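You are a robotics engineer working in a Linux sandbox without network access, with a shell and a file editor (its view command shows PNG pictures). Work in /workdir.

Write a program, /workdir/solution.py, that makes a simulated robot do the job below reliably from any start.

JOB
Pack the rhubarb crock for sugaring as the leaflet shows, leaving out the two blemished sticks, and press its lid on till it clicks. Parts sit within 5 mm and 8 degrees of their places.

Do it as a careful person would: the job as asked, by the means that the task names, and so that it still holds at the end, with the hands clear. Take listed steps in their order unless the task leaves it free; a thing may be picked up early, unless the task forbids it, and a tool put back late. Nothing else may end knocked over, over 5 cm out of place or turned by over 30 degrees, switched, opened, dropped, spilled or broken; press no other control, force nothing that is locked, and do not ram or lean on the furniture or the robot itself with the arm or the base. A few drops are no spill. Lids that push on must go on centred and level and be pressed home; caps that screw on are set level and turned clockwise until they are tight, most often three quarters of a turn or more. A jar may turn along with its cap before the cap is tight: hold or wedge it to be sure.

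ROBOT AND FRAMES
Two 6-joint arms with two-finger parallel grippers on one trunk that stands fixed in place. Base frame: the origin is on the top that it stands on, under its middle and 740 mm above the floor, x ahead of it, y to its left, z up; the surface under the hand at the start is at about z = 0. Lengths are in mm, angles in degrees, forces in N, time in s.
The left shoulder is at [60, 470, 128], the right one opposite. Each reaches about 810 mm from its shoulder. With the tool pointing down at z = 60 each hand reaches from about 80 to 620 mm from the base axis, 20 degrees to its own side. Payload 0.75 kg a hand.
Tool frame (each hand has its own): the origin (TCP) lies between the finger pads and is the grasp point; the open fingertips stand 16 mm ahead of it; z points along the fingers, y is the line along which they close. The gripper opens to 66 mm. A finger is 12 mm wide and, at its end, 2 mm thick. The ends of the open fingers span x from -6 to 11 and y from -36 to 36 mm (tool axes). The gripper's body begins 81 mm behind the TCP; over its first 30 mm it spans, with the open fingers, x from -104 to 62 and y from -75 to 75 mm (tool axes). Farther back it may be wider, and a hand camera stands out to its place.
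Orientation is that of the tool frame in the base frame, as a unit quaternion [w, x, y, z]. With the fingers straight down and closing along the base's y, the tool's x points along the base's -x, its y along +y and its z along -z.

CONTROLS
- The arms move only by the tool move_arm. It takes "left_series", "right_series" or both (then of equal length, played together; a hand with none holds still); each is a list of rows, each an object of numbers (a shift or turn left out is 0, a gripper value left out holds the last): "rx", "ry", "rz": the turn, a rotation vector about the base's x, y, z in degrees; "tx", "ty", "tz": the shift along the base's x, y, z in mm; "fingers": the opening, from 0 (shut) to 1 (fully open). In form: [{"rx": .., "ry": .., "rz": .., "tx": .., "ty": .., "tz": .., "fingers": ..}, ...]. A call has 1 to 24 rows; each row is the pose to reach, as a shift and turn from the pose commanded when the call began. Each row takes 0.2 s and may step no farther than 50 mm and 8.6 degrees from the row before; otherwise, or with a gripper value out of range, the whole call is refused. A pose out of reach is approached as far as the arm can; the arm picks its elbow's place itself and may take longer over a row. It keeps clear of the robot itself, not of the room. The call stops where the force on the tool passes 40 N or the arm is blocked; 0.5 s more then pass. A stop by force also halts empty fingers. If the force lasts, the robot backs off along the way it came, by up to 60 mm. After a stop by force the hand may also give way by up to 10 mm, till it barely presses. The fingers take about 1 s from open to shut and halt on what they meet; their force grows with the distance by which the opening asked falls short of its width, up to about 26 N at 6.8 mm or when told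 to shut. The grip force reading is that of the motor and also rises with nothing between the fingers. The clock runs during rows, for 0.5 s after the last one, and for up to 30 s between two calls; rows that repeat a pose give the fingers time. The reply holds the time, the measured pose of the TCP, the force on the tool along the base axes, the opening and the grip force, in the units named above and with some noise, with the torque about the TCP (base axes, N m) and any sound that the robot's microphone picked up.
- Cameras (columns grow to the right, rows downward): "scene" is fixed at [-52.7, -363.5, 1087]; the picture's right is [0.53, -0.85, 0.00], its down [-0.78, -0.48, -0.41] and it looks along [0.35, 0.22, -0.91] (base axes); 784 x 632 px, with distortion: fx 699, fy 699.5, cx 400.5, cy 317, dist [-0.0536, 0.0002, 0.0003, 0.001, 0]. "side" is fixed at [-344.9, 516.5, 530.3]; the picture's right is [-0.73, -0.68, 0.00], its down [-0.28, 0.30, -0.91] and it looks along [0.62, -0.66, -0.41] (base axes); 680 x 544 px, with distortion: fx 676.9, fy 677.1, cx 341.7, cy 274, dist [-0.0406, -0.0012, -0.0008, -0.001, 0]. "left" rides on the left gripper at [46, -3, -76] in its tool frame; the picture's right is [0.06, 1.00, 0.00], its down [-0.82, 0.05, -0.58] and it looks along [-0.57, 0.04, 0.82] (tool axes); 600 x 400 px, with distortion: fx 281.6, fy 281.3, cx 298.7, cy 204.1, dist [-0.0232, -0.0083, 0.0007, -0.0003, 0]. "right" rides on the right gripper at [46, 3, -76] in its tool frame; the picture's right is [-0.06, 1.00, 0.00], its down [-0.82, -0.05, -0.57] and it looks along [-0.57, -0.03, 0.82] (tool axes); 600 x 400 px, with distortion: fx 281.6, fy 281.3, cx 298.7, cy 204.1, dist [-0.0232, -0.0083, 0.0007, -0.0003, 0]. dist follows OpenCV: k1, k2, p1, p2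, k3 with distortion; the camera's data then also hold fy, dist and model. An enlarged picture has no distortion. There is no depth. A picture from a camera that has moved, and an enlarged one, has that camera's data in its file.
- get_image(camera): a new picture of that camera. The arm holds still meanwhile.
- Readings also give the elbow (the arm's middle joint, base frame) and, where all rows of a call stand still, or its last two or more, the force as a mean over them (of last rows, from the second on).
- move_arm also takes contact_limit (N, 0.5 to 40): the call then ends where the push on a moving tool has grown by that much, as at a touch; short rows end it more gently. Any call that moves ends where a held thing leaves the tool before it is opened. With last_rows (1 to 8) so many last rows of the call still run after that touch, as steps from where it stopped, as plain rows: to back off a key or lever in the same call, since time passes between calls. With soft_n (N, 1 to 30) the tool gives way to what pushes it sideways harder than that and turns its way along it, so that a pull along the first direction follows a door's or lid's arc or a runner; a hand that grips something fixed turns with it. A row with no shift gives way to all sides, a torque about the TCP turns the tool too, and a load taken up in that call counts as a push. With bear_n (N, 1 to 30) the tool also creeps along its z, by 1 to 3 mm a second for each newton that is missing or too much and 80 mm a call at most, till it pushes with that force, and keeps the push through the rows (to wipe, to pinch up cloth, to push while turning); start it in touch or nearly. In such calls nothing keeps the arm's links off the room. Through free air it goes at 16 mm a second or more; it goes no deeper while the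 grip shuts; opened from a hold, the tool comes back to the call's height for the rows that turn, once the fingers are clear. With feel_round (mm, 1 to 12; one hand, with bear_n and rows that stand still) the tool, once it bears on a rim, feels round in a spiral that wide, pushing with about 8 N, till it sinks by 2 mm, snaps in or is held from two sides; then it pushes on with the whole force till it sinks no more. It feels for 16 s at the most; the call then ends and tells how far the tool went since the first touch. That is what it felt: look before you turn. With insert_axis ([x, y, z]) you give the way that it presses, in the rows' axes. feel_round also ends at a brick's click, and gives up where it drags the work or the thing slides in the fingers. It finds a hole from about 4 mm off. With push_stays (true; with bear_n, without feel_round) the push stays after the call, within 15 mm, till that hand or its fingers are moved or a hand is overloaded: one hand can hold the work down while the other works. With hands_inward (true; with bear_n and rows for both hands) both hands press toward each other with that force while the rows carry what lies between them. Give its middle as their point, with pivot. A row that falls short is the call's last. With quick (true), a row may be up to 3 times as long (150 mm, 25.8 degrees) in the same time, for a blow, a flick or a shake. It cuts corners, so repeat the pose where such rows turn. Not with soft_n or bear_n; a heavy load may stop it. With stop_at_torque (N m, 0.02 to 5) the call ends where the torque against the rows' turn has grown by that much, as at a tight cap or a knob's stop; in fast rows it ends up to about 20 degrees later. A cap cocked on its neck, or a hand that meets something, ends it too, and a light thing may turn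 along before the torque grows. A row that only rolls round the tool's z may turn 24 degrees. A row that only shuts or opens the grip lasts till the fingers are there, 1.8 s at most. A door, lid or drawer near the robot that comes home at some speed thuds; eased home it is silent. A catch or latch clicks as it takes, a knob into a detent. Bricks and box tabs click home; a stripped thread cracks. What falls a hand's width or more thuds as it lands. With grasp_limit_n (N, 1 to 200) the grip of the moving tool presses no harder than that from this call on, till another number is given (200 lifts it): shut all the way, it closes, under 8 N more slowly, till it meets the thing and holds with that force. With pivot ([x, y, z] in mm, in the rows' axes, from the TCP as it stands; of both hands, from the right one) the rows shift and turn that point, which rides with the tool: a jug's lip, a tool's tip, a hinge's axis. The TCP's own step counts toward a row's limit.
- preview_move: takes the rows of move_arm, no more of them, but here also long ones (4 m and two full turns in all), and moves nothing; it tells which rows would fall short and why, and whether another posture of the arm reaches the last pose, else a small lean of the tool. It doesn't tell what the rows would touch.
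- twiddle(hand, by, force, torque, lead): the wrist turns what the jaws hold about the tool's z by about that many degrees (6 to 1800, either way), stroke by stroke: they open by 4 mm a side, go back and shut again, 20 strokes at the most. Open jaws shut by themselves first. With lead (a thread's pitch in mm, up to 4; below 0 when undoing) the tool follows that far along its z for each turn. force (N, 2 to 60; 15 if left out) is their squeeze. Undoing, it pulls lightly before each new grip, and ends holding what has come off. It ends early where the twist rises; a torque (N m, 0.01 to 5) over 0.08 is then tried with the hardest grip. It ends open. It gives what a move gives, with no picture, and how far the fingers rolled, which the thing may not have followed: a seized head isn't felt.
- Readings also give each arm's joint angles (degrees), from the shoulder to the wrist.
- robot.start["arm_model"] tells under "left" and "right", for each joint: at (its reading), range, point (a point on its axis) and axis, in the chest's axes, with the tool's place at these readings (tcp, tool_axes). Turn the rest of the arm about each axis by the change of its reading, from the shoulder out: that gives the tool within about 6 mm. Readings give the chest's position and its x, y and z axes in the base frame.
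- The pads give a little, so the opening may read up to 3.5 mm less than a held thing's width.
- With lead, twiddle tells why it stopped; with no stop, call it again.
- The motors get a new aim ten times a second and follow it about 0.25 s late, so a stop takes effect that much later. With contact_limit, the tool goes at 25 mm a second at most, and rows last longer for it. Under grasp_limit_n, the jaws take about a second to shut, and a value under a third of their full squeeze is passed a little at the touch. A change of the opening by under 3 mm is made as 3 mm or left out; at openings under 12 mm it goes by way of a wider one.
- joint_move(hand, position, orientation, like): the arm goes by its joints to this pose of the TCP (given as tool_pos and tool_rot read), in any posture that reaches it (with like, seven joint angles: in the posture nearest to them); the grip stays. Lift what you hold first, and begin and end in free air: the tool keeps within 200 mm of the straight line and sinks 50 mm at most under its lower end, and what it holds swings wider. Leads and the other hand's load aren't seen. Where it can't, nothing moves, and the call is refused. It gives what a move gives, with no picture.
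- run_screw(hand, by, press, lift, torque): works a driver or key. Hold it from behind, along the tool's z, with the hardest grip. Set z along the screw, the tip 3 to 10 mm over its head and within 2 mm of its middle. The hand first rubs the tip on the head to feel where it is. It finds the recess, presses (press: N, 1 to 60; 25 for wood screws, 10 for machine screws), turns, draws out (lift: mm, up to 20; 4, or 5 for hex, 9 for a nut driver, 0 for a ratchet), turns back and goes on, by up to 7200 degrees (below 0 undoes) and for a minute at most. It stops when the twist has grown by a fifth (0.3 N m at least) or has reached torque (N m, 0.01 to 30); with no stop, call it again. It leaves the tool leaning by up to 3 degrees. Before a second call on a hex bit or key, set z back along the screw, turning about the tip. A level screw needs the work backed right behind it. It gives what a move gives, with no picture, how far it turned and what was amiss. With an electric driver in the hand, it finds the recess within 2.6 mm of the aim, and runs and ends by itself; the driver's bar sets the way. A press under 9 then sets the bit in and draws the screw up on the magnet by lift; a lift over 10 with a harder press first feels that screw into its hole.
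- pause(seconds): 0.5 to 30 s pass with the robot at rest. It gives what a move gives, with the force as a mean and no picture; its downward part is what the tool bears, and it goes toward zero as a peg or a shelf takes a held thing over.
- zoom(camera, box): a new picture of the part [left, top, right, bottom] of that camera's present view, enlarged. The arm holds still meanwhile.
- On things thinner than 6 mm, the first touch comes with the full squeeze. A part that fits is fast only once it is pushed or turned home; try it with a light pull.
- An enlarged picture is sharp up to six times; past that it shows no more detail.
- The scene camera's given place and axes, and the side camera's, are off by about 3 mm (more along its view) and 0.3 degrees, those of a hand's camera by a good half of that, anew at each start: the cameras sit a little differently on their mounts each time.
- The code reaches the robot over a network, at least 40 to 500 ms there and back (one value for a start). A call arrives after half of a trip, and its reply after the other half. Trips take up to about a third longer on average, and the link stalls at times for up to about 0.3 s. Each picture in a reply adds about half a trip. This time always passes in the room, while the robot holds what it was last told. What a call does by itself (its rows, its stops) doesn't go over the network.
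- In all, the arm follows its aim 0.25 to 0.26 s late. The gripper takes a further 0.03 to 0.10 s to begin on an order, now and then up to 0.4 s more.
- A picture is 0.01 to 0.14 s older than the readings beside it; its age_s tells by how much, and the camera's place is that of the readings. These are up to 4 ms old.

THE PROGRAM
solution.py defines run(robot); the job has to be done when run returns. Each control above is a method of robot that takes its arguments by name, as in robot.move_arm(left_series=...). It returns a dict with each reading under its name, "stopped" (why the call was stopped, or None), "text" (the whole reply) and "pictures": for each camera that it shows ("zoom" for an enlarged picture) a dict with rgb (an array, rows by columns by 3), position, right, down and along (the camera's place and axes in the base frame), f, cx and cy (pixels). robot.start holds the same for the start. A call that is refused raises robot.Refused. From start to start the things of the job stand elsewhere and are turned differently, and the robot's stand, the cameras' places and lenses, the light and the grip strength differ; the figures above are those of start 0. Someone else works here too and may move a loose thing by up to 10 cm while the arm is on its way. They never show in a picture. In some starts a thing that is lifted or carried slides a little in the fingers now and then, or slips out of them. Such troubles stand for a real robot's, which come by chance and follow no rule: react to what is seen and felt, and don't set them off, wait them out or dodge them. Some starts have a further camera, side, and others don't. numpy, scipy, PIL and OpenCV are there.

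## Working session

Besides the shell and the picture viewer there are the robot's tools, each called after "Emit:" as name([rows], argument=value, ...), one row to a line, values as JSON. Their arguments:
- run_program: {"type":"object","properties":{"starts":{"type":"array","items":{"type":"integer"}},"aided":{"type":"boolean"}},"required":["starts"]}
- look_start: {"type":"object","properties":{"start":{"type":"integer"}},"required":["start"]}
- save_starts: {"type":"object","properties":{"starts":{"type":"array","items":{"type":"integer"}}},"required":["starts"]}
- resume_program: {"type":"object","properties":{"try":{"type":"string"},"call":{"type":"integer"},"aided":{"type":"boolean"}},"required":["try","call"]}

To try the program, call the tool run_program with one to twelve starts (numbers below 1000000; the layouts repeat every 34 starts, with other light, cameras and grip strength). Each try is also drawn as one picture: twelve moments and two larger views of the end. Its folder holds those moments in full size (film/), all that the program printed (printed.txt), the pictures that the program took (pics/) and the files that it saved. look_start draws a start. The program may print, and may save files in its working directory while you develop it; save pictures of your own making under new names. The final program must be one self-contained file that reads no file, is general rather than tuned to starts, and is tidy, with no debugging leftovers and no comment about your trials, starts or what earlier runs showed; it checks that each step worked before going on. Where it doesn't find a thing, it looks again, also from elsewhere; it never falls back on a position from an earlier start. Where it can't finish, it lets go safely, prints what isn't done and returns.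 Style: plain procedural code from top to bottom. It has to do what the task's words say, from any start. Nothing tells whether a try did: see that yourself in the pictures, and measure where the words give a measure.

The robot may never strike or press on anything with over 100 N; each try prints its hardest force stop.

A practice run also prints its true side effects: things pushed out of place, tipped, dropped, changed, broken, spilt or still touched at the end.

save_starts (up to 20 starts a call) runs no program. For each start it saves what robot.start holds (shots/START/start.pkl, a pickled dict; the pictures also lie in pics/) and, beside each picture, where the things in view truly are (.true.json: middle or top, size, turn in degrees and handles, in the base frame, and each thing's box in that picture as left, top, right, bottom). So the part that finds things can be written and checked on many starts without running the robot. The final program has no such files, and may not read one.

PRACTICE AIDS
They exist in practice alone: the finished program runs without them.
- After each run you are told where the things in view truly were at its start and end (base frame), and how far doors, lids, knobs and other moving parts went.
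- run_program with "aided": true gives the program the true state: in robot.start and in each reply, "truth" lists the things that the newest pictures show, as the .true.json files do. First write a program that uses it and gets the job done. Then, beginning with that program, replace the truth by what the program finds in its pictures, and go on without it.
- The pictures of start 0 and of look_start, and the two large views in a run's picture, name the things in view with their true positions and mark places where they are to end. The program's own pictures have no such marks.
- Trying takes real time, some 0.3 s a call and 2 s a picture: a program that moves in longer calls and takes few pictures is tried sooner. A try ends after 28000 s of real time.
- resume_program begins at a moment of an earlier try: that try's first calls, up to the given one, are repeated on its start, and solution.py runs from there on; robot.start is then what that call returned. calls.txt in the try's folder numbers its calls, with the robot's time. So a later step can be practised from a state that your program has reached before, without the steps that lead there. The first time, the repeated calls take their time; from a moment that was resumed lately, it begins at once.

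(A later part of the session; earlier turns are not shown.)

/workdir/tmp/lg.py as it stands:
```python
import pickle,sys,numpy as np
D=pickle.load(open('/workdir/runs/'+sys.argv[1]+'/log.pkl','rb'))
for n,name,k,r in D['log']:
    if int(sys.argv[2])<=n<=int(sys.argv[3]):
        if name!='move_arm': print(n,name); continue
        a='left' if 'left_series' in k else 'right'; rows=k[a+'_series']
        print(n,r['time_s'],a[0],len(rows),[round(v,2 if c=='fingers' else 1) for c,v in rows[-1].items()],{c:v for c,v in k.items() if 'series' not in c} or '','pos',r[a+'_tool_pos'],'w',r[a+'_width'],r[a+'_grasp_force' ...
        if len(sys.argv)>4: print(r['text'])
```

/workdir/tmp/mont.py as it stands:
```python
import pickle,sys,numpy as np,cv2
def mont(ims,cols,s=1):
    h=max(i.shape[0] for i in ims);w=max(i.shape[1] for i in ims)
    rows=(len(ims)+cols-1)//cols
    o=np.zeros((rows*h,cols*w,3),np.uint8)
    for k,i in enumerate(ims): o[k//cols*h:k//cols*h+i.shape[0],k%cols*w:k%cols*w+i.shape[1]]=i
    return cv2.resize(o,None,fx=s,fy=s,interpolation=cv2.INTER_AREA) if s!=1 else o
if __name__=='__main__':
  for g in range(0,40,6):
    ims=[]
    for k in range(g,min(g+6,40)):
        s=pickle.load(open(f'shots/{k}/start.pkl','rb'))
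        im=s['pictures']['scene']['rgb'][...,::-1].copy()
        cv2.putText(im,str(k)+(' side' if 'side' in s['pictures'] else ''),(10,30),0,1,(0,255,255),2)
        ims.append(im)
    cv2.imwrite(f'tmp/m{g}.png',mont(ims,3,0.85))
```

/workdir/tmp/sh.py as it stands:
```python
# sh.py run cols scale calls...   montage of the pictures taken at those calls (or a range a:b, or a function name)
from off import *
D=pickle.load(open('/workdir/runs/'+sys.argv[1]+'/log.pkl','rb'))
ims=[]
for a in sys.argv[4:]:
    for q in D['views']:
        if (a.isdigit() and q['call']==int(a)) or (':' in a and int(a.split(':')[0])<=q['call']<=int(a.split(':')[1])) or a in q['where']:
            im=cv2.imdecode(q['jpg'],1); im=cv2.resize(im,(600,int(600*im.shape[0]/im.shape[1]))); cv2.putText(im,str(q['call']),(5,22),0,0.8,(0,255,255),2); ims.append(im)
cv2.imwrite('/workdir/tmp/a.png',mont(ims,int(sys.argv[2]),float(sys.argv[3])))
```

Emit:
run_program(starts=[271,277,282], aided=true)

```text
start 271: the program ran to its end; ended at 1115 s after 651 calls; force stops 0; side effects: none; picture: runs/017_start271/film.png
truly, at the start (base frame, mm): glass crock middle [345.0, -195.0, 28.0], turned -90.0 degrees; drain grid middle [291.0, -360.0, 35.0], turned 85.0 degrees; sound rhubarb stick middle [175.0, 178.0, 15.0], turned -34.0 degrees; sound rhubarb stick middle [266.0, 58.0, 17.0], turned 8.0 degrees; sound rhubarb stick middle [270.0, 4.0, 17.0], turned 2.0 degrees; sound rhubarb stick middle [499.0, -11.0, 9.0], turned -99.0 degrees; sound rhubarb stick middle [402.0, 117.0, 17.0], turned -20.0 degrees; sound rhubarb stick middle [492.0, -158.0, 9.0], turned 87.0 degrees; sound rhubarb stick middle [192.0, -68.0, 14.0], turned -36.0 degrees; sound rhubarb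 stick middle [196.0, -177.0, 9.0], turned 125.0 degrees; crock weight middle [465.0, -285.0, 11.0], turned -90.0 degrees; crock lid middle [432.0, -573.0, 29.0], turned 59.0 degrees; rhubarb board middle [329.0, 63.0, 4.0], turned -85.0 degrees; blemished rhubarb stick middle [396.0, 15.0, 17.0], turned 4.0 degrees; blemished rhubarb stick middle [261.0, 112.0, 17.0], turned 3.0 degrees; screw band middle [320.0, 300.0, 10.0], turned -90.0 degrees
truly, at the end (base frame, mm): glass crock middle [346.0, -195.0, 28.0], turned -90.0 degrees; drain grid middle [349.0, -193.0, 40.0], turned 90.0 degrees; sound rhubarb stick middle [331.0, -195.0, 38.0], turned -93.0 degrees; sound rhubarb stick middle [350.0, -177.0, 20.0], turned 1.0 degrees; sound rhubarb stick middle [346.0, -212.0, 20.0], turned 1.0 degrees; sound rhubarb stick middle [304.0, -199.0, 38.0], turned -90.0 degrees; sound rhubarb stick middle [364.0, -191.0, 38.0], turned -89.0 degrees; sound rhubarb stick middle [350.0, -237.0, 20.0], turned 1.0 degrees; sound rhubarb stick middle [344.0, -153.0, 20.0], turned -180.0 degrees; sound rhubarb stick middle [388.0, -192.0, 38.0], turned 90.0 degrees; crock weight middle [349.0, -193.0, 58.0], turned 0.0 degrees; crock lid middle [346.0, -195.0, 77.0], turned 90.0 degrees; crank cap middle [245.0, -855.0, 9.0], turned -90.0 degrees; jam thermometer middle [265.0, -935.0, 41.0], turned -90.0 degrees
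The crock is packed and its lid has clicked.

start 277: the program ran to its end; ended at 906 s after 665 calls; force stops 0; side effects: none; picture: runs/017_start277/film.png
truly, at the start (base frame, mm): glass crock middle [349.0, -148.0, 28.0], turned -90.0 degrees; drain grid middle [209.0, -242.0, 35.0], turned 63.0 degrees; sound rhubarb stick middle [165.0, 201.0, 9.0], turned 106.0 degrees; sound rhubarb stick middle [222.0, 41.0, 14.0], turned -164.0 degrees; sound rhubarb stick middle [473.0, 156.0, 17.0], turned -151.0 degrees; sound rhubarb stick middle [228.0, -85.0, 9.0], turned -95.0 degrees; sound rhubarb stick middle [242.0, 99.0, 15.0], turned -14.0 degrees; sound rhubarb stick middle [470.0, -153.0, 9.0], turned -62.0 degrees; sound rhubarb stick middle [335.0, 271.0, 15.0], turned -163.0 degrees; sound rhubarb stick middle [338.0, -11.0, 17.0], turned -81.0 degrees; crock weight middle [423.0, -292.0, 11.0], turned -111.0 degrees; crock lid middle [253.0, -534.0, 29.0], turned -96.0 degrees; blemished rhubarb stick middle [318.0, 169.0, 17.0], turned -2.0 degrees; rhubarb board middle [382.0, 115.0, 4.0], turned -90.0 degrees; blemished rhubarb stick middle [445.0, 61.0, 17.0], turned -1.0 degrees; screw band middle [320.0, 350.0, 10.0], turned -90.0 degrees
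truly, at the end (base frame, mm): glass crock middle [350.0, -151.0, 28.0], turned -90.0 degrees; drain grid middle [353.0, -151.0, 40.0], turned 90.0 degrees; sound rhubarb stick middle [371.0, -147.0, 38.0], turned -89.0 degrees; sound rhubarb stick middle [350.0, -169.0, 20.0], turned 179.0 degrees; sound rhubarb stick middle [309.0, -154.0, 38.0], turned 90.0 degrees; sound rhubarb stick middle [354.0, -192.0, 20.0], turned 180.0 degrees; sound rhubarb stick middle [392.0, -150.0, 38.0], turned -90.0 degrees; sound rhubarb stick middle [353.0, -134.0, 20.0], turned -179.0 degrees; sound rhubarb stick middle [337.0, -154.0, 38.0], turned 91.0 degrees; sound rhubarb stick middle [351.0, -109.0, 20.0], turned -180.0 degrees; crock weight middle [353.0, -151.0, 58.0], turned -90.0 degrees; crock lid middle [350.0, -151.0, 77.0], turned 0.0 degrees; glass jar lid middle [311.0, 430.0, 8.0], turned -90.0 degrees; glass jar lid middle [235.0, 430.0, 8.0], turned -90.0 degrees; glass jar lid middle [387.0, 430.0, 8.0], turned -90.0 degrees; filled jam jar middle [250.0, 760.0, 37.0], turned -82.0 degrees
The crock is packed and its lid has clicked.

start 282: the program ran to its end; ended at 945 s after 698 calls; force stops 1, the hardest at 40 N; side effects: none; picture: runs/017_start282/film.png
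truly, at the start (base frame, mm): glass crock middle [267.0, -142.0, 28.0], turned -171.0 degrees; drain grid middle [187.0, -328.0, 35.0], turned -97.0 degrees; sound rhubarb stick middle [479.0, 237.0, 9.0], turned -165.0 degrees; sound rhubarb stick middle [393.0, -147.0, 9.0], turned -93.0 degrees; sound rhubarb stick middle [187.0, 53.0, 17.0], turned -166.0 degrees; sound rhubarb stick middle [167.0, -34.0, 17.0], turned -1.0 degrees; sound rhubarb stick middle [309.0, 121.0, 17.0], turned -124.0 degrees; sound rhubarb stick middle [395.0, -17.0, 17.0], turned -135.0 degrees; sound rhubarb stick middle [138.0, 246.0, 15.0], turned -53.0 degrees; sound rhubarb stick middle [106.0, -159.0, 9.0], turned 135.0 degrees; crock weight middle [340.0, -278.0, 11.0], turned -76.0 degrees; crock lid middle [374.0, -472.0, 29.0], turned 121.0 degrees; blemished rhubarb stick middle [341.0, 48.0, 17.0], turned 4.0 degrees; rhubarb board middle [275.0, 96.0, 4.0], turned -86.0 degrees; blemished rhubarb stick middle [207.0, 145.0, 17.0], turned 2.0 degrees; rhubarb crock leaflet middle [569.0, -88.0, 133.0], turned -91.0 degrees
truly, at the end (base frame, mm): glass crock middle [267.0, -142.0, 28.0], turned -171.0 degrees; drain grid middle [270.0, -140.0, 40.0], turned -81.0 degrees; sound rhubarb stick middle [286.0, -139.0, 38.0], turned -82.0 degrees; sound rhubarb stick middle [254.0, -145.0, 38.0], turned -81.0 degrees; sound rhubarb stick middle [264.0, -125.0, 20.0], turned -173.0 degrees; sound rhubarb stick middle [277.0, -182.0, 20.0], turned 9.0 degrees; sound rhubarb stick middle [308.0, -136.0, 38.0], turned 100.0 degrees; sound rhubarb stick middle [273.0, -159.0, 20.0], turned -170.0 degrees; sound rhubarb stick middle [226.0, -145.0, 38.0], turned 99.0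 degrees; sound rhubarb stick middle [262.0, -101.0, 20.0], turned 10.0 degrees; crock weight middle [270.0, -140.0, 58.0], turned -79.0 degrees; crock lid middle [267.0, -142.0, 77.0], turned -171.0 degrees; glass jar lid middle [337.0, 430.0, 8.0], turned -90.0 degrees; glass jar lid middle [261.0, 430.0, 8.0], turned -90.0 degrees; filled jam jar middle [310.0, 760.0, 37.0], turned -69.0 degrees; glass jar lid middle [413.0, 430.0, 8.0], turned -90.0 degrees
The crock is packed and its lid has clicked.
```

```bash
cd /workdir/tmp && python3 chk.py 017 | cut -c1-200; cd ..; for k in 271 277 282; do echo == $k; grep "SABOT\|TROUBLE\|PUSH\|INJECT -\|INJECT 6\|held .* 90$" runs/017_start$k/dev.txt | cut -c1-130; done;  grep -v "neighbour\|crock 0\|^[0-9]* top\|refit\|room\|load\|grip" runs/017_start277/dev.txt | awk '$1>85 && $1<290' | cut -c1-170 | head -50
```

```text
start271 OK  gr3.6/0 2.2/3 4.1/1 0.2/1 4.6/0 4.1/1 4.6/1 3.0/0 3.8/0 we3.6/0 li0.0/0 drift 1 | troubles 1 push 3 stops 1 calls 651
start277 BAD gr3.0/0 5.5/1 0.8/1 3.3/0 4.2/0 2.5/0 3.0/1 5.2/1 2.5/0 we3.0/0 li0.0/0 drift 3 | troubles 0 push 3 stops 0 calls 665
start282 OK  gr3.6/0 2.0/1 4.0/0 0.3/2 3.9/0 1.8/1 3.3/1 3.7/0 2.2/1 we3.6/2 li0.0/0 drift 0 | troubles 1 push 1 stops 1 calls 698
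== 271
106 SABOTAGED [290. -45.  17.   0.   0.] [([285.0, -41.0, 18.0], 86)]
123 INJECT -6.5
156 held [31.6  0.6  4.5  0.1  0.1] 90
173 held [ 30.3   1.5 -12.5   1.1  30.2] 90
299 INJECT -6.5
386 INJECT 6.0
474 INJECT -6.5
488 PUSH IN 1 -19.5
495 PUSH IN 1 -19.0
502 PUSH IN 1 -19.0
580 TROUBLE the weight slipped out of the fingers
== 277
116 SABOTAGED [ 110. -105.    9.   60.    0.] [([113.0, -106.0, 10.0], 90)]
133 INJECT -6.5
246 held [31.3 -0.1  4.6 -0.4  0.1] 90
266 held [ 31.7  -0.4 -14.8   0.4  29.8] 90
305 INJECT -6.5
426 INJECT 6.0
508 INJECT -6.5
525 PUSH IN 1 -21.0
532 PUSH IN 1 -20.5
539 PUSH IN 1 -20.0
== 282
112 SABOTAGED [ 365. -120.    9.  -60.    0.] [([369.0, -121.0, 10.0], 90)]
128 held [31.6 -0.9  3.5  0.3  0.8] 90
151 INJECT -6.5
236 held [ 31.5  -0.4 -13.9   1.4  31.2] 90
277 TROUBLE a stick slid in the fingers
305 INJECT -6.5
401 INJECT 6.0
468 INJECT -6.5
485 PUSH IN 1 19.0
95 descend [ 0.5  0.4 -1.2  0.2 -0.  -0. ] [-1.3, -6.8, 3.2] 37.8
116 SABOTAGED [ 110. -105.    9.   60.    0.] [([113.0, -106.0, 10.0], 90)]
116 STEP layer 1 (0, -20.5, 25)
116 stick right crock [227.9 -82.3   9.   84.9   0. ] 0.1
118 TRUE top [ 2.  -1.7 -0.1] gr(0 1 40 y0 t0)
127 descend [-0.4 -0.5 -0.2 -0.2  0.3 -0.4] [1.1, 1.7, 3.8] 38.2
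130 held [30.7 -0.4  5.5  0.6  0.3] 0
133 INJECT -6.5
134 hover 0.72 30.74 30.73
134 TRUE hover [ 2.  -1.7 -0.1] gr(0 1 40 y0 t0) st(0 -20 95 y1 t1)
142 descend [-0.6 -1.5 -2.  -0.3  0.4 -0.3] [1.0, 2.0, 5.6] 18.7
144 release [ 0.4 -0.1 -1.3  0.  -0.1 -0.2] 18.7
148 TRUE top [ 1.8 -1.6 -0.1] gr(3 1 40 y0 t0) st(4 -21 20 y1 t0)
148 covered -20.41 1.0 0.15966782
148 STEP layer 1 (0, 20.5, 25)
148 stick right crock [335.3 -10.7  17.   98.3   0. ] 0.21
150 TRUE top [ 1.7 -1.7 -0.1] gr(3 1 40 y0 t0) st(4 -21 20 y1 t0)
159 descend [-0.6  0.4 -0.  -0.2  0.1 -0.3] [0.6, 1.6, 3.5] 37.8
162 held [32.3 -0.6  5.7  0.9  0.2] 0
165 INJECT 0
166 hover 0.68 32.33 31.91
166 TRUE hover [ 1.7 -1.7 -0.1] gr(3 1 40 y0 t0) st(4 -21 20 y1 t0) st(0 21 95 y1 t1)
176 descend [ 0.1 -0.2  0.3  0.  -0.1 -0. ] [0.6, 1.7, 3.6] 18.7
178 release [ 0.5 -0.4  0.2  0.5 -0.2  0.1] 18.7
182 TRUE top [ 2.3 -1.8 -0. ] gr(3 1 40 y0 t0) st(4 -21 20 y1 t0) st(0 21 20 y0 t0)
182 covered 20.59 1.0 0.17675793
182 STEP layer 1 (0,)
184 TRUE top [ 1.7 -1.7 -0.1] gr(3 1 40 y0 t0) st(4 -21 20 y1 t0) st(0 21 20 y0 t0)
191 descend [-0.2 -1.   0.  -0.  -0.2 -0.1] [0.5, 1.1, 3.0] 35.6
194 pushed [ 0.5  0.  -0.1 -0.3  0.4 -0.3]
196 pushed [-0.1 -0.2  0.6 -0.  -0.   0.1]
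200 TRUE top [ 1.8 -1.1  0. ] gr(3 0 40 y0 t0) st(4 -41 20 y0 t0) st(1 42 20 y0 t0)
200 covered 40 1.0 0.19636022
200 covered 26 0.0 1.0353992
200 covered -40 1.0 0.197543
200 covered -26 0.0 0.9648135
200 STEP layer 1 (0, -18.2, 28.5)
200 stick right crock [221.2  43.5  13.8  15.5   5.4] 0.3
202 TRUE top [ 1.6 -1.1 -0. ] gr(3 0 40 y0 t0) st(4 -41 20 y0 t0) st(1 42 20 y0 t0)
211 descend [-0.1  0.6 -1.   0.  -0.   0.3] [-2.4, -12.0, 1.5] 37.8
214 held [31.6  0.4  5.5  0.2  0.6] 0
217 INJECT 0
218 hover 0.69 31.57 31.62
218 TRUE hover [ 1.6 -1.1 -0. ] gr(3 0 40 y0 t0) st(1 -18 96 y0 t2) st(4 -41 20 y0 t0) st(1 42 20 y0 t0)
226 descend [ 0.2 -0.1 -0.2  0.   0.   0.1] [1.3, 1.6, 3.4] 18.7
228 release [ 0.5  0.2 -1.1  0.   0.   0.1] 18.7
232 TRUE top [ 1.8 -1.2  0. ] gr(3 0 40 y0 t0) st(0 -19 20 y-1 t0) st(4 -41 20 y0 t0) st(1 42 20 y0 t0)
232 covered -18.2 1.0 0.18199897
232 STEP layer 1 (0, 18.2, 28.5)
232 stick right crock [ 110. -105.    9.   60.    0.] 0.12
```

```bash
cd /workdir; grep -v "neighbour\|^[0-9]* top\|refit\|room\|load\|grip" runs/017_start277/dev.txt | awk '$1>507 && $1<548' | sed 's/st([^)]* 20 y[-0-9]* t0)//g' | cut -c1-170; cd tmp; python3 lg.py 017_start277 526 531 | cut -c1-160; python3 sh.py 017_start277 4 0.75 524:546
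```

```text
508 crock 0.9 [ 0.7 -2.  -0.9 -0.5]
508 INJECT -6.5
509 hover 0.57 32.1 33.33
509 TRUE hover [ 1.7 -1.2  0.6] gr(3 -0 40 y0 t0) st(19 1 96 y-1 t3)  st(-41 -3 38 y0 t0)  st(42 0 38 y-1 t0)  
518 descend [-0.1  0.5  1.3 -0.1 -0.2  0.3] [-5.0, -3.3, 0.9] 18.7
521 release [ 0.4 -1.   1.1 -0.5  0.1  0.3] 18.7
525 crock 0.87 [ 1.1 -0.1  0.1  0.2]
525 TRUE top [ 1.6 -1.1  0.4] gr(3 1 40 y0 t0) st(20 8 51 y-1 t18)  st(-41 -3 38 y0 t0)  st(42 1 38 y0 t0)  
525 PUSH IN 1 -21.0
532 crock 0.87 [-0.1 -1.6 -0.  -0.3]
532 TRUE top [ 1.7 -1.6  0.7] gr(3 1 40 y0 t0) st(20 8 51 y-1 t18)  st(-42 -2 38 y0 t0)  st(42 1 38 y0 t0)  
532 PUSH IN 1 -20.5
539 crock 0.88 [ 0.  -1.6 -0.  -0.4]
539 TRUE top [ 1.7 -1.   0.1] gr(3 0 40 y0 t0) st(20 4 51 y1 t16)  st(-41 -4 38 y0 t0)  st(42 1 38 y0 t0)  
539 PUSH IN 1 -20.0
546 crock 0.85 [0.1 0.2 0.1 0.1]
546 TRUE top [ 1.6 -1.2 -0. ] gr(3 0 40 y0 t0) st(20 4 38 y1 t0)  st(-41 -4 38 y0 t0)  st(42 1 38 y0 t0)  
546 covered -19.54 1.0 0.20288737
546 STEP layer 2 (1, 18.2, 46.5)
546 stick left None [333.4 271.3  13.6  17.3   5.2] 1.9
526 727.7 r 6 [21.4, 99.6, -63.7, -0.9, 0.9, 0.2, 0.06]  pos [370.0, -60.7, 113.5] w 3.2 0.0 F [-7.5, -12.1, -3.3]  
527 729.2 r 4 [0.9, -3.3, -43.1, -0.3, 0.5, -0.4]  pos [370.5, -61.1, 76.0] w 3.2 0.0 F [0.8, 1.6, 3.7]  
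528 730.1 r 1 [-0.1, -0.1, -2.2, 0.1, -0.1, 0.0]  pos [370.6, -61.0, 73.6] w 3.2 0.1 F [1.3, 2.1, 4.0]  
529 732.4 r 8 [0.9, -22.4, 10.5, 1.1, -0.8, 0.2]  pos [368.0, -80.1, 69.6] w 2.9 0.0 F [10.6, 15.5, -0.6]  
530 734.0 r 5 [-1.0, 13.3, 33.3, -0.8, 0.7, -0.0]  pos [372.3, -73.8, 111.1] w 3.2 0.1 F [-7.3, -11.1, -2.4]  
531 735.9 r 6 [-20.8, -93.7, 60.6, 0.1, -0.5, 0.0, 1.0]  pos [350.1, -161.1, 167.8] w 65.9 0.0 F [8.1, 8.2, 0.0]  
```

View /workdir/tmp/a.png

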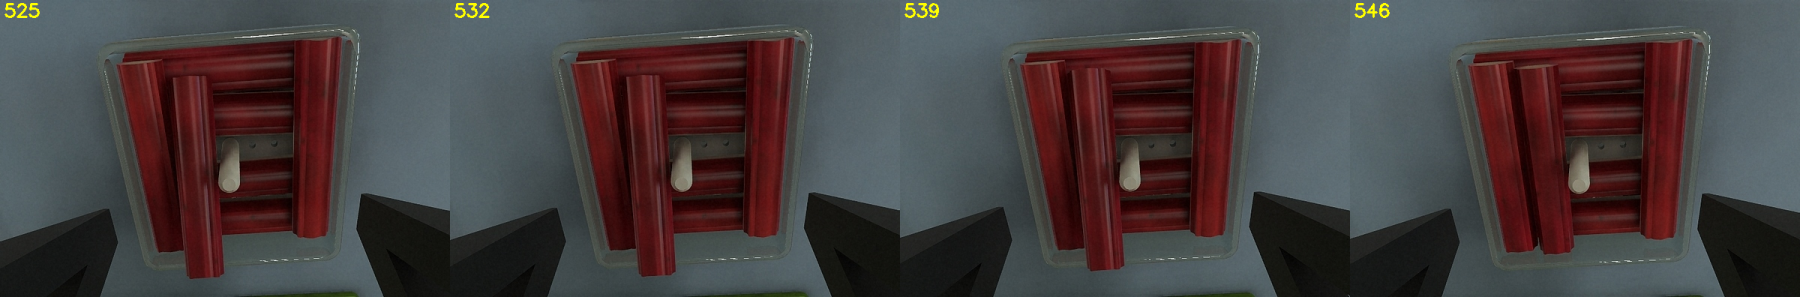

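```bash
cd /workdir/tmp; cat > t42.py <<'E'
from off import *
# slides and slips: changes of the held thing's place relative to the tool, from the truth
for d in sorted(glob.glob('/workdir/runs/01[2-7]*')):
    D=pickle.load(open(d+'/log.pkl','rb')); prev=None; t0=None
    for n,name,k,r in D['log']:
        if name!='move_arm': continue
        a='left' if 'left_series' in k else 'right'
        w,g=r[a+'_width'],r[a+'_grasp_force']; p=np.array(r[a+'_tool_pos'])
        f=k[a+'_series'][-1].get('fingers')
        if f==0: t0=r['time_s']; n0=n; p0=p; prev=None
        elif f is not None: t0=None
        if t0 is None: continue
        T=[t for t in r.get('truth') or [] if np.hypot(*(np.array(t['centre'][:2])-p[:2]))<45 and t['name']!='glass crock' and 'board' not in t['name']]
        if (w<5 or g<5 or 'left the tool' in str(r['stopped'])) and f!=0:
            print(d[-8:],'SLIP',n,'calls after grip',n-n0,'t %.1f'%(r['time_s']-t0),'moved',(p-p0).round(),prev and prev[0]); t0=None; continue
        if not T: prev=None; continue
        t=max(T,key=lambda t:t['centre'][2]); h=p[2]-t['centre'][2]
        if prev and prev[0]==t['name'] and h-prev[1]>3.5 and np.linalg.norm(p-prev[2])<400 and t['centre'][2]>30 and r[a+'_force'][2]<9 and h-prev[1]<15 and 'stick' not in t['name']: print(d[-8:],'slide',n,t['name'],'calls after grip',n-n0,'t %.1f'%(r['time_s']-t0),'by %.0f'%(h-prev[1]),'moved',(p-p0).round())
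        prev=(t['name'],h,p)
E
python3 t42.py | head -40
```

```text
start136 slide 226 drain grid calls after grip 15 t 21.3 by 13 moved [ 192. -151.   27.]
start136 SLIP 788 calls after grip 1 t 2.4 moved [-1.  0. 66.] crock weight
start137 slide 345 drain grid calls after grip 12 t 13.5 by 4 moved [  -7. -132.   27.]
start139 slide 189 drain grid calls after grip 15 t 14.7 by 8 moved [72. 46. 15.]
start139 slide 190 drain grid calls after grip 16 t 15.5 by 8 moved [75. 48. 23.]
start139 slide 269 drain grid calls after grip 13 t 14.5 by 5 moved [ 77. -28.  24.]
start143 slide 142 drain grid calls after grip 12 t 14.1 by 7 moved [-227.   87.   22.]
start159 slide 264 drain grid calls after grip 17 t 16.2 by 10 moved [-213.  -66.   24.]
start164 slide 237 drain grid calls after grip 12 t 16.2 by 6 moved [  15. -271.   15.]
start174 slide 186 drain grid calls after grip 16 t 16.6 by 4 moved [  30. -174.   19.]
start198 SLIP 448 calls after grip 1 t 1.7 moved [ 1. -1. 87.] crock lid
start229 slide 544 crock lid calls after grip 10 t 13.8 by 4 moved [164. 149.  63.]
start271 SLIP 580 calls after grip 1 t 2.7 moved [ 1.  1. 83.] crock weight
```

```bash
cd /workdir && cat mk.sh && wc -l src/*.py && cat src/10_head.py src/20_geom.py src/30_arm.py
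```

```text
#!/bin/sh
cd /workdir; cat src/*.py "$@" > solution.py; python3 -m py_compile solution.py
   55 src/10_head.py
   78 src/20_geom.py
   91 src/30_arm.py
  119 src/40_motion.py
  323 src/50_pics.py
  110 src/55_body.py
  176 src/60_plan.py
  207 src/70_find.py
  502 src/80_steps.py
   55 src/90_run.py
 1716 total
"""Packs the rhubarb crock: drain grid, two crossed layers of four sound sticks, weight, lid.

Lengths are in mm and angles in degrees. Poses are 4 x 4 matrices in the base frame. The
pose of a part lies at the middle of its underside, that of a stick at its very middle.
The arms' readings are off by several mm and degrees, so each arm's errors are first fitted
to pictures from its hand camera.
"""
from functools import lru_cache
from itertools import product
from types import SimpleNamespace

import cv2
import numpy as np
from scipy.optimize import least_squares
from scipy.spatial.transform import Rotation
from scipy.stats import siegelslopes

# Parts.
CROCK_WIDTH, CROCK_HEIGHT, CROCK_FLOOR = 113.0, 56.0, 5.0
GRID_WIDTH, GRID_THICK, GRID_PITCH, STEM_TOP, STEM_RADIUS = 99.0, 6.0, 13.0, 70.0, 5.0
STICK_LENGTH, STICK_WIDTH, STICK_HEIGHT = 97.0, 21.0, 18.0
WEIGHT_WIDTH, WEIGHT_THICK, HUB_TOP, HUB_RADIUS = 94.0, 4.0, 21.0, 14.0
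LID_WIDTH, LID_SKIRT, KNOB_TOP, KNOB_RADIUS = 121.0, 12.0, 58.0, 15.0
BOARD_LENGTH, BOARD_WIDTH, BOARD_THICK = 290.0, 250.0, 8.0
STEM_SHOULDER, KNOB_FOOT, LID_OVERLAP = 66.0, 46.5, 8.0

# Things as prisms: length, width, corner radius and height.
STEM = (2 * STEM_RADIUS, 2 * STEM_RADIUS, STEM_RADIUS, CROCK_FLOOR + STEM_TOP)
PRISMS = {'crock': [(CROCK_WIDTH, CROCK_WIDTH, 9, CROCK_HEIGHT), STEM],
          'grid': [(GRID_WIDTH, GRID_WIDTH, 9, GRID_THICK), STEM],
          'weight': [(WEIGHT_WIDTH, WEIGHT_WIDTH, 1, WEIGHT_THICK), (2 * HUB_RADIUS, 2 * HUB_RADIUS, HUB_RADIUS, HUB_TOP)],
          'lid': [(LID_WIDTH, LID_WIDTH, 1, LID_SKIRT), (112, 112, 10, KNOB_FOOT),
                  (2 * KNOB_RADIUS, 2 * KNOB_RADIUS, KNOB_RADIUS, KNOB_TOP)],
          'board': [(BOARD_LENGTH, BOARD_WIDTH, 12, BOARD_THICK)],
          'stick': [(STICK_LENGTH, STICK_WIDTH, 1, STICK_HEIGHT / 2)],
          'blemished': [(STICK_LENGTH, STICK_WIDTH, 1, STICK_HEIGHT / 2)],
          'band': [(52, 52, 26, 21)], 'leaflet': [(20, 430, 1, 310)]}
FIXTURES = {'mast foot': [(100, 100, 50, 92)], 'mast': [(44, 44, 22, 700)],
            'arm foot': [(205, 205, 90, 30), (130, 130, 65, 190)]}
PRISMS.update(FIXTURES)

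# Robot.
FULL_OPENING, TIP = 66.0, 16.0
DOWN = np.diag([-1.0, 1.0, -1.0, 1.0])
JOINT_LOW = np.array([-170.0, -98.0, 14.0, -100.0, 8.0, -167.0])
JOINT_HIGH = np.array([170.0, 66.0, 168.0, 100.0, 121.0, 167.0])

# What is known of the robot and the bench; run() fills it in.
W = SimpleNamespace()


class Trouble(Exception):
    """A step that did not work."""


# ---------------------------------------------------------------- geometry

def frame(rot=None, pos=(0, 0, 0)):
    pose = np.eye(4)
    if rot is not None:
        pose[:3, :3] = rot
    pose[:3, 3] = pos
    return pose


def shift(x=0.0, y=0.0, z=0.0):
    return frame(None, (x, y, z))


def turn(x=0.0, y=0.0, z=0.0):
    """The turn by a rotation vector."""
    return frame(cv2.Rodrigues(np.radians(np.array([x, y, z], float)))[0])


def upright(x, y, z, yaw):
    return shift(x, y, z) @ turn(z=yaw)


def inverse(pose):
    return frame(pose[:3, :3].T, -pose[:3, :3].T @ pose[:3, 3])


def carry(pose, points):
    return np.asarray(points, float) @ pose[:3, :3].T + pose[:3, 3]


def nudged(pose, step):
    """The pose, shifted by step[:3] and turned on the spot by step[3:], in base axes."""
    return frame(turn(*step[3:])[:3, :3] @ pose[:3, :3], pose[:3, 3] + step[:3])


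def gap(start, end):
    """The step that nudges start to end."""
    rot = Rotation.from_matrix(end[:3, :3] @ start[:3, :3].T).as_rotvec(degrees=True)
    return np.r_[end[:3, 3] - start[:3, 3], rot]


def yaw_of(pose):
    return np.degrees(np.arctan2(pose[1, 0], pose[0, 0]))


def tilt_of(pose):
    return np.degrees(np.arccos(min(1.0, abs(pose[2, 2]))))


def wrap(angle, period=360.0):
    return (angle + period / 2) % period - period / 2


def aligned(pose, like, period=90.0):
    """Of a symmetrical part's like poses, the one that is turned most like the other pose."""
    return pose @ turn(z=period * round((yaw_of(like) - yaw_of(pose)) / period))


def apart(a, b):
    """The level distance between two poses."""
    return np.linalg.norm(a[:2, 3] - b[:2, 3])


def outline(length, width, radius, z, steps=5):
    """The corners of a level, rounded rectangle, anticlockwise."""
    points = []
    for k, (sx, sy) in enumerate(((1, 1), (-1, 1), (-1, -1), (1, -1))):
        for a in np.radians(90 * k + np.linspace(0, 90, steps)):
            points.append((sx * (length / 2 - radius) + radius * np.cos(a),
                           sy * (width / 2 - radius) + radius * np.sin(a), z))
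    return np.array(points)


def slab(length, width, radius, low, high):
    return np.vstack([outline(length, width, radius, low), outline(length, width, radius, high)])


# ---------------------------------------------------------------- arm model

# How far the true arm may differ from its model: six joint zeros, the sag of three joints
# (degrees per N m), the shoulder's place and tilt, two link lengths, the hand's place on
# the wrist, and the camera's place and turn on the hand.
ERROR_SPREAD = np.r_[1.0, 1.0, 1.0, 2.0, 2.0, 4.0, 0.1, 0.15, 0.4, 4.0, 4.0, 3.0, 0.3, 0.3,
                     1.5, 1.5, 1.5, 1.5, 2.5, 1.2, 1.2, 1.2, 0.15, 0.15, 0.15]
NO_ERROR = np.zeros(len(ERROR_SPREAD))


def new_arm(name):
    start = W.robot.start
    model = start['arm_model'][name]
    shoulder, elbow, wrist = (np.array(model['point'][k]) for k in (1, 3, 5))
    side = np.sign(model['axis'][0][2])
    upper = elbow - shoulder
    outward = np.radians(side * model['at'][0])
    lean = np.degrees(np.arctan2(upper[:2] @ (np.cos(outward), np.sin(outward)), upper[2]))
    arm = SimpleNamespace(
        name=name, shoulder=shoulder + start['chest position'], bend=lean - model['at'][1],
        upper=np.linalg.norm(upper), fore=np.linalg.norm(wrist - elbow),
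        hand=np.linalg.norm(np.array(model['tcp']) - wrist),
        error=NO_ERROR.copy(), lag=np.zeros(6), sightings=[], load=None)
    arm.mount = inverse(read_pose(arm)) @ camera_pose(start['pictures'][name])
    return arm


def read_pose(arm):
    w, x, y, z = W.reply[arm.name + '_tool_rot']
    return frame(Rotation.from_quat([x, y, z, w]).as_matrix(), W.reply[arm.name + '_tool_pos'])


def sagged(arm, joints, rates):
    """The joints, with shoulder, elbow and wrist turned by so many degrees per N m of the arm's weight."""
    levers = np.sin(np.radians([joints[1] + arm.bend, joints[1] + joints[2], joints[1] + joints[2] + joints[4]]))
    shoulder, elbow, wrist = rates * (np.array([[5.4, 3.2, 0.7], [0, 3.2, 0.7], [0, 0, 0.7]]) @ levers)
    return joints + (0, shoulder, elbow, 0, wrist, 0)


def tool_at(arm, joints, error=NO_ERROR):
    """Forward kinematics, with the arm's errors if they are given."""
    q = sagged(arm, joints, error[6:9]) + error[:6]
    return (shift(*(arm.shoulder + error[9:12])) @ turn(*error[12:14]) @ turn(z=q[0])
            @ turn(y=q[1] + arm.bend) @ shift(z=arm.upper + error[14])
            @ turn(y=q[2] - arm.bend) @ shift(z=arm.fore + error[15])
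            @ turn(z=q[3]) @ turn(y=q[4]) @ turn(z=q[5])
            @ shift(error[16], error[17], arm.hand + error[18]))


def joints_for(arm, pose):
    """Inverse kinematics, elbow up; out of reach the elbow comes out straight."""
    x, y, z = pose[:3, 3] - arm.hand * pose[:3, 2] - arm.shoulder
    out = np.hypot(x, y)
    cosine = (out ** 2 + z ** 2 - arm.upper ** 2 - arm.fore ** 2) / (2 * arm.upper * arm.fore)
    fold = np.arccos(np.clip(cosine, -1, 1))
    rise = np.arctan2(out, z) - np.arctan2(arm.fore * np.sin(fold), arm.upper + arm.fore * np.cos(fold))
    waist, rise, fold = np.degrees([np.arctan2(y, x), rise, fold])
    r = (turn(z=waist) @ turn(y=rise + fold)).T @ pose
    wrist = np.degrees([np.arctan2(r[1, 2], r[0, 2]), np.arccos(np.clip(r[2, 2], -1, 1)),
                        np.arctan2(r[2, 1], -r[2, 0])])
    return np.r_[waist, rise - arm.bend, fold + arm.bend, wrist]


def true_of(arm, reading):
    return tool_at(arm, joints_for(arm, reading), arm.error)


def tool_pose(arm):
    return true_of(arm, read_pose(arm))


def reading_for(arm, pose):
    """What the arm reads when its tool truly is at the pose."""
    reading = pose
    for _ in range(3):
        joints = joints_for(arm, reading)
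        reading = pose @ inverse(tool_at(arm, joints, arm.error)) @ tool_at(arm, joints)
    return reading


def joint_room(arm, pose):
    """Degrees left to the nearest joint limit; below zero the pose is out of reach."""
    joints = joints_for(arm, pose) - arm.error[:6]
    low = JOINT_LOW + [0, 0, arm.bend, 0, 0, 0]
    return min((joints - low).min(), (JOINT_HIGH - joints).min())


def camera_mount(arm, error):
    return nudged(arm.mount, error[19:25])
```

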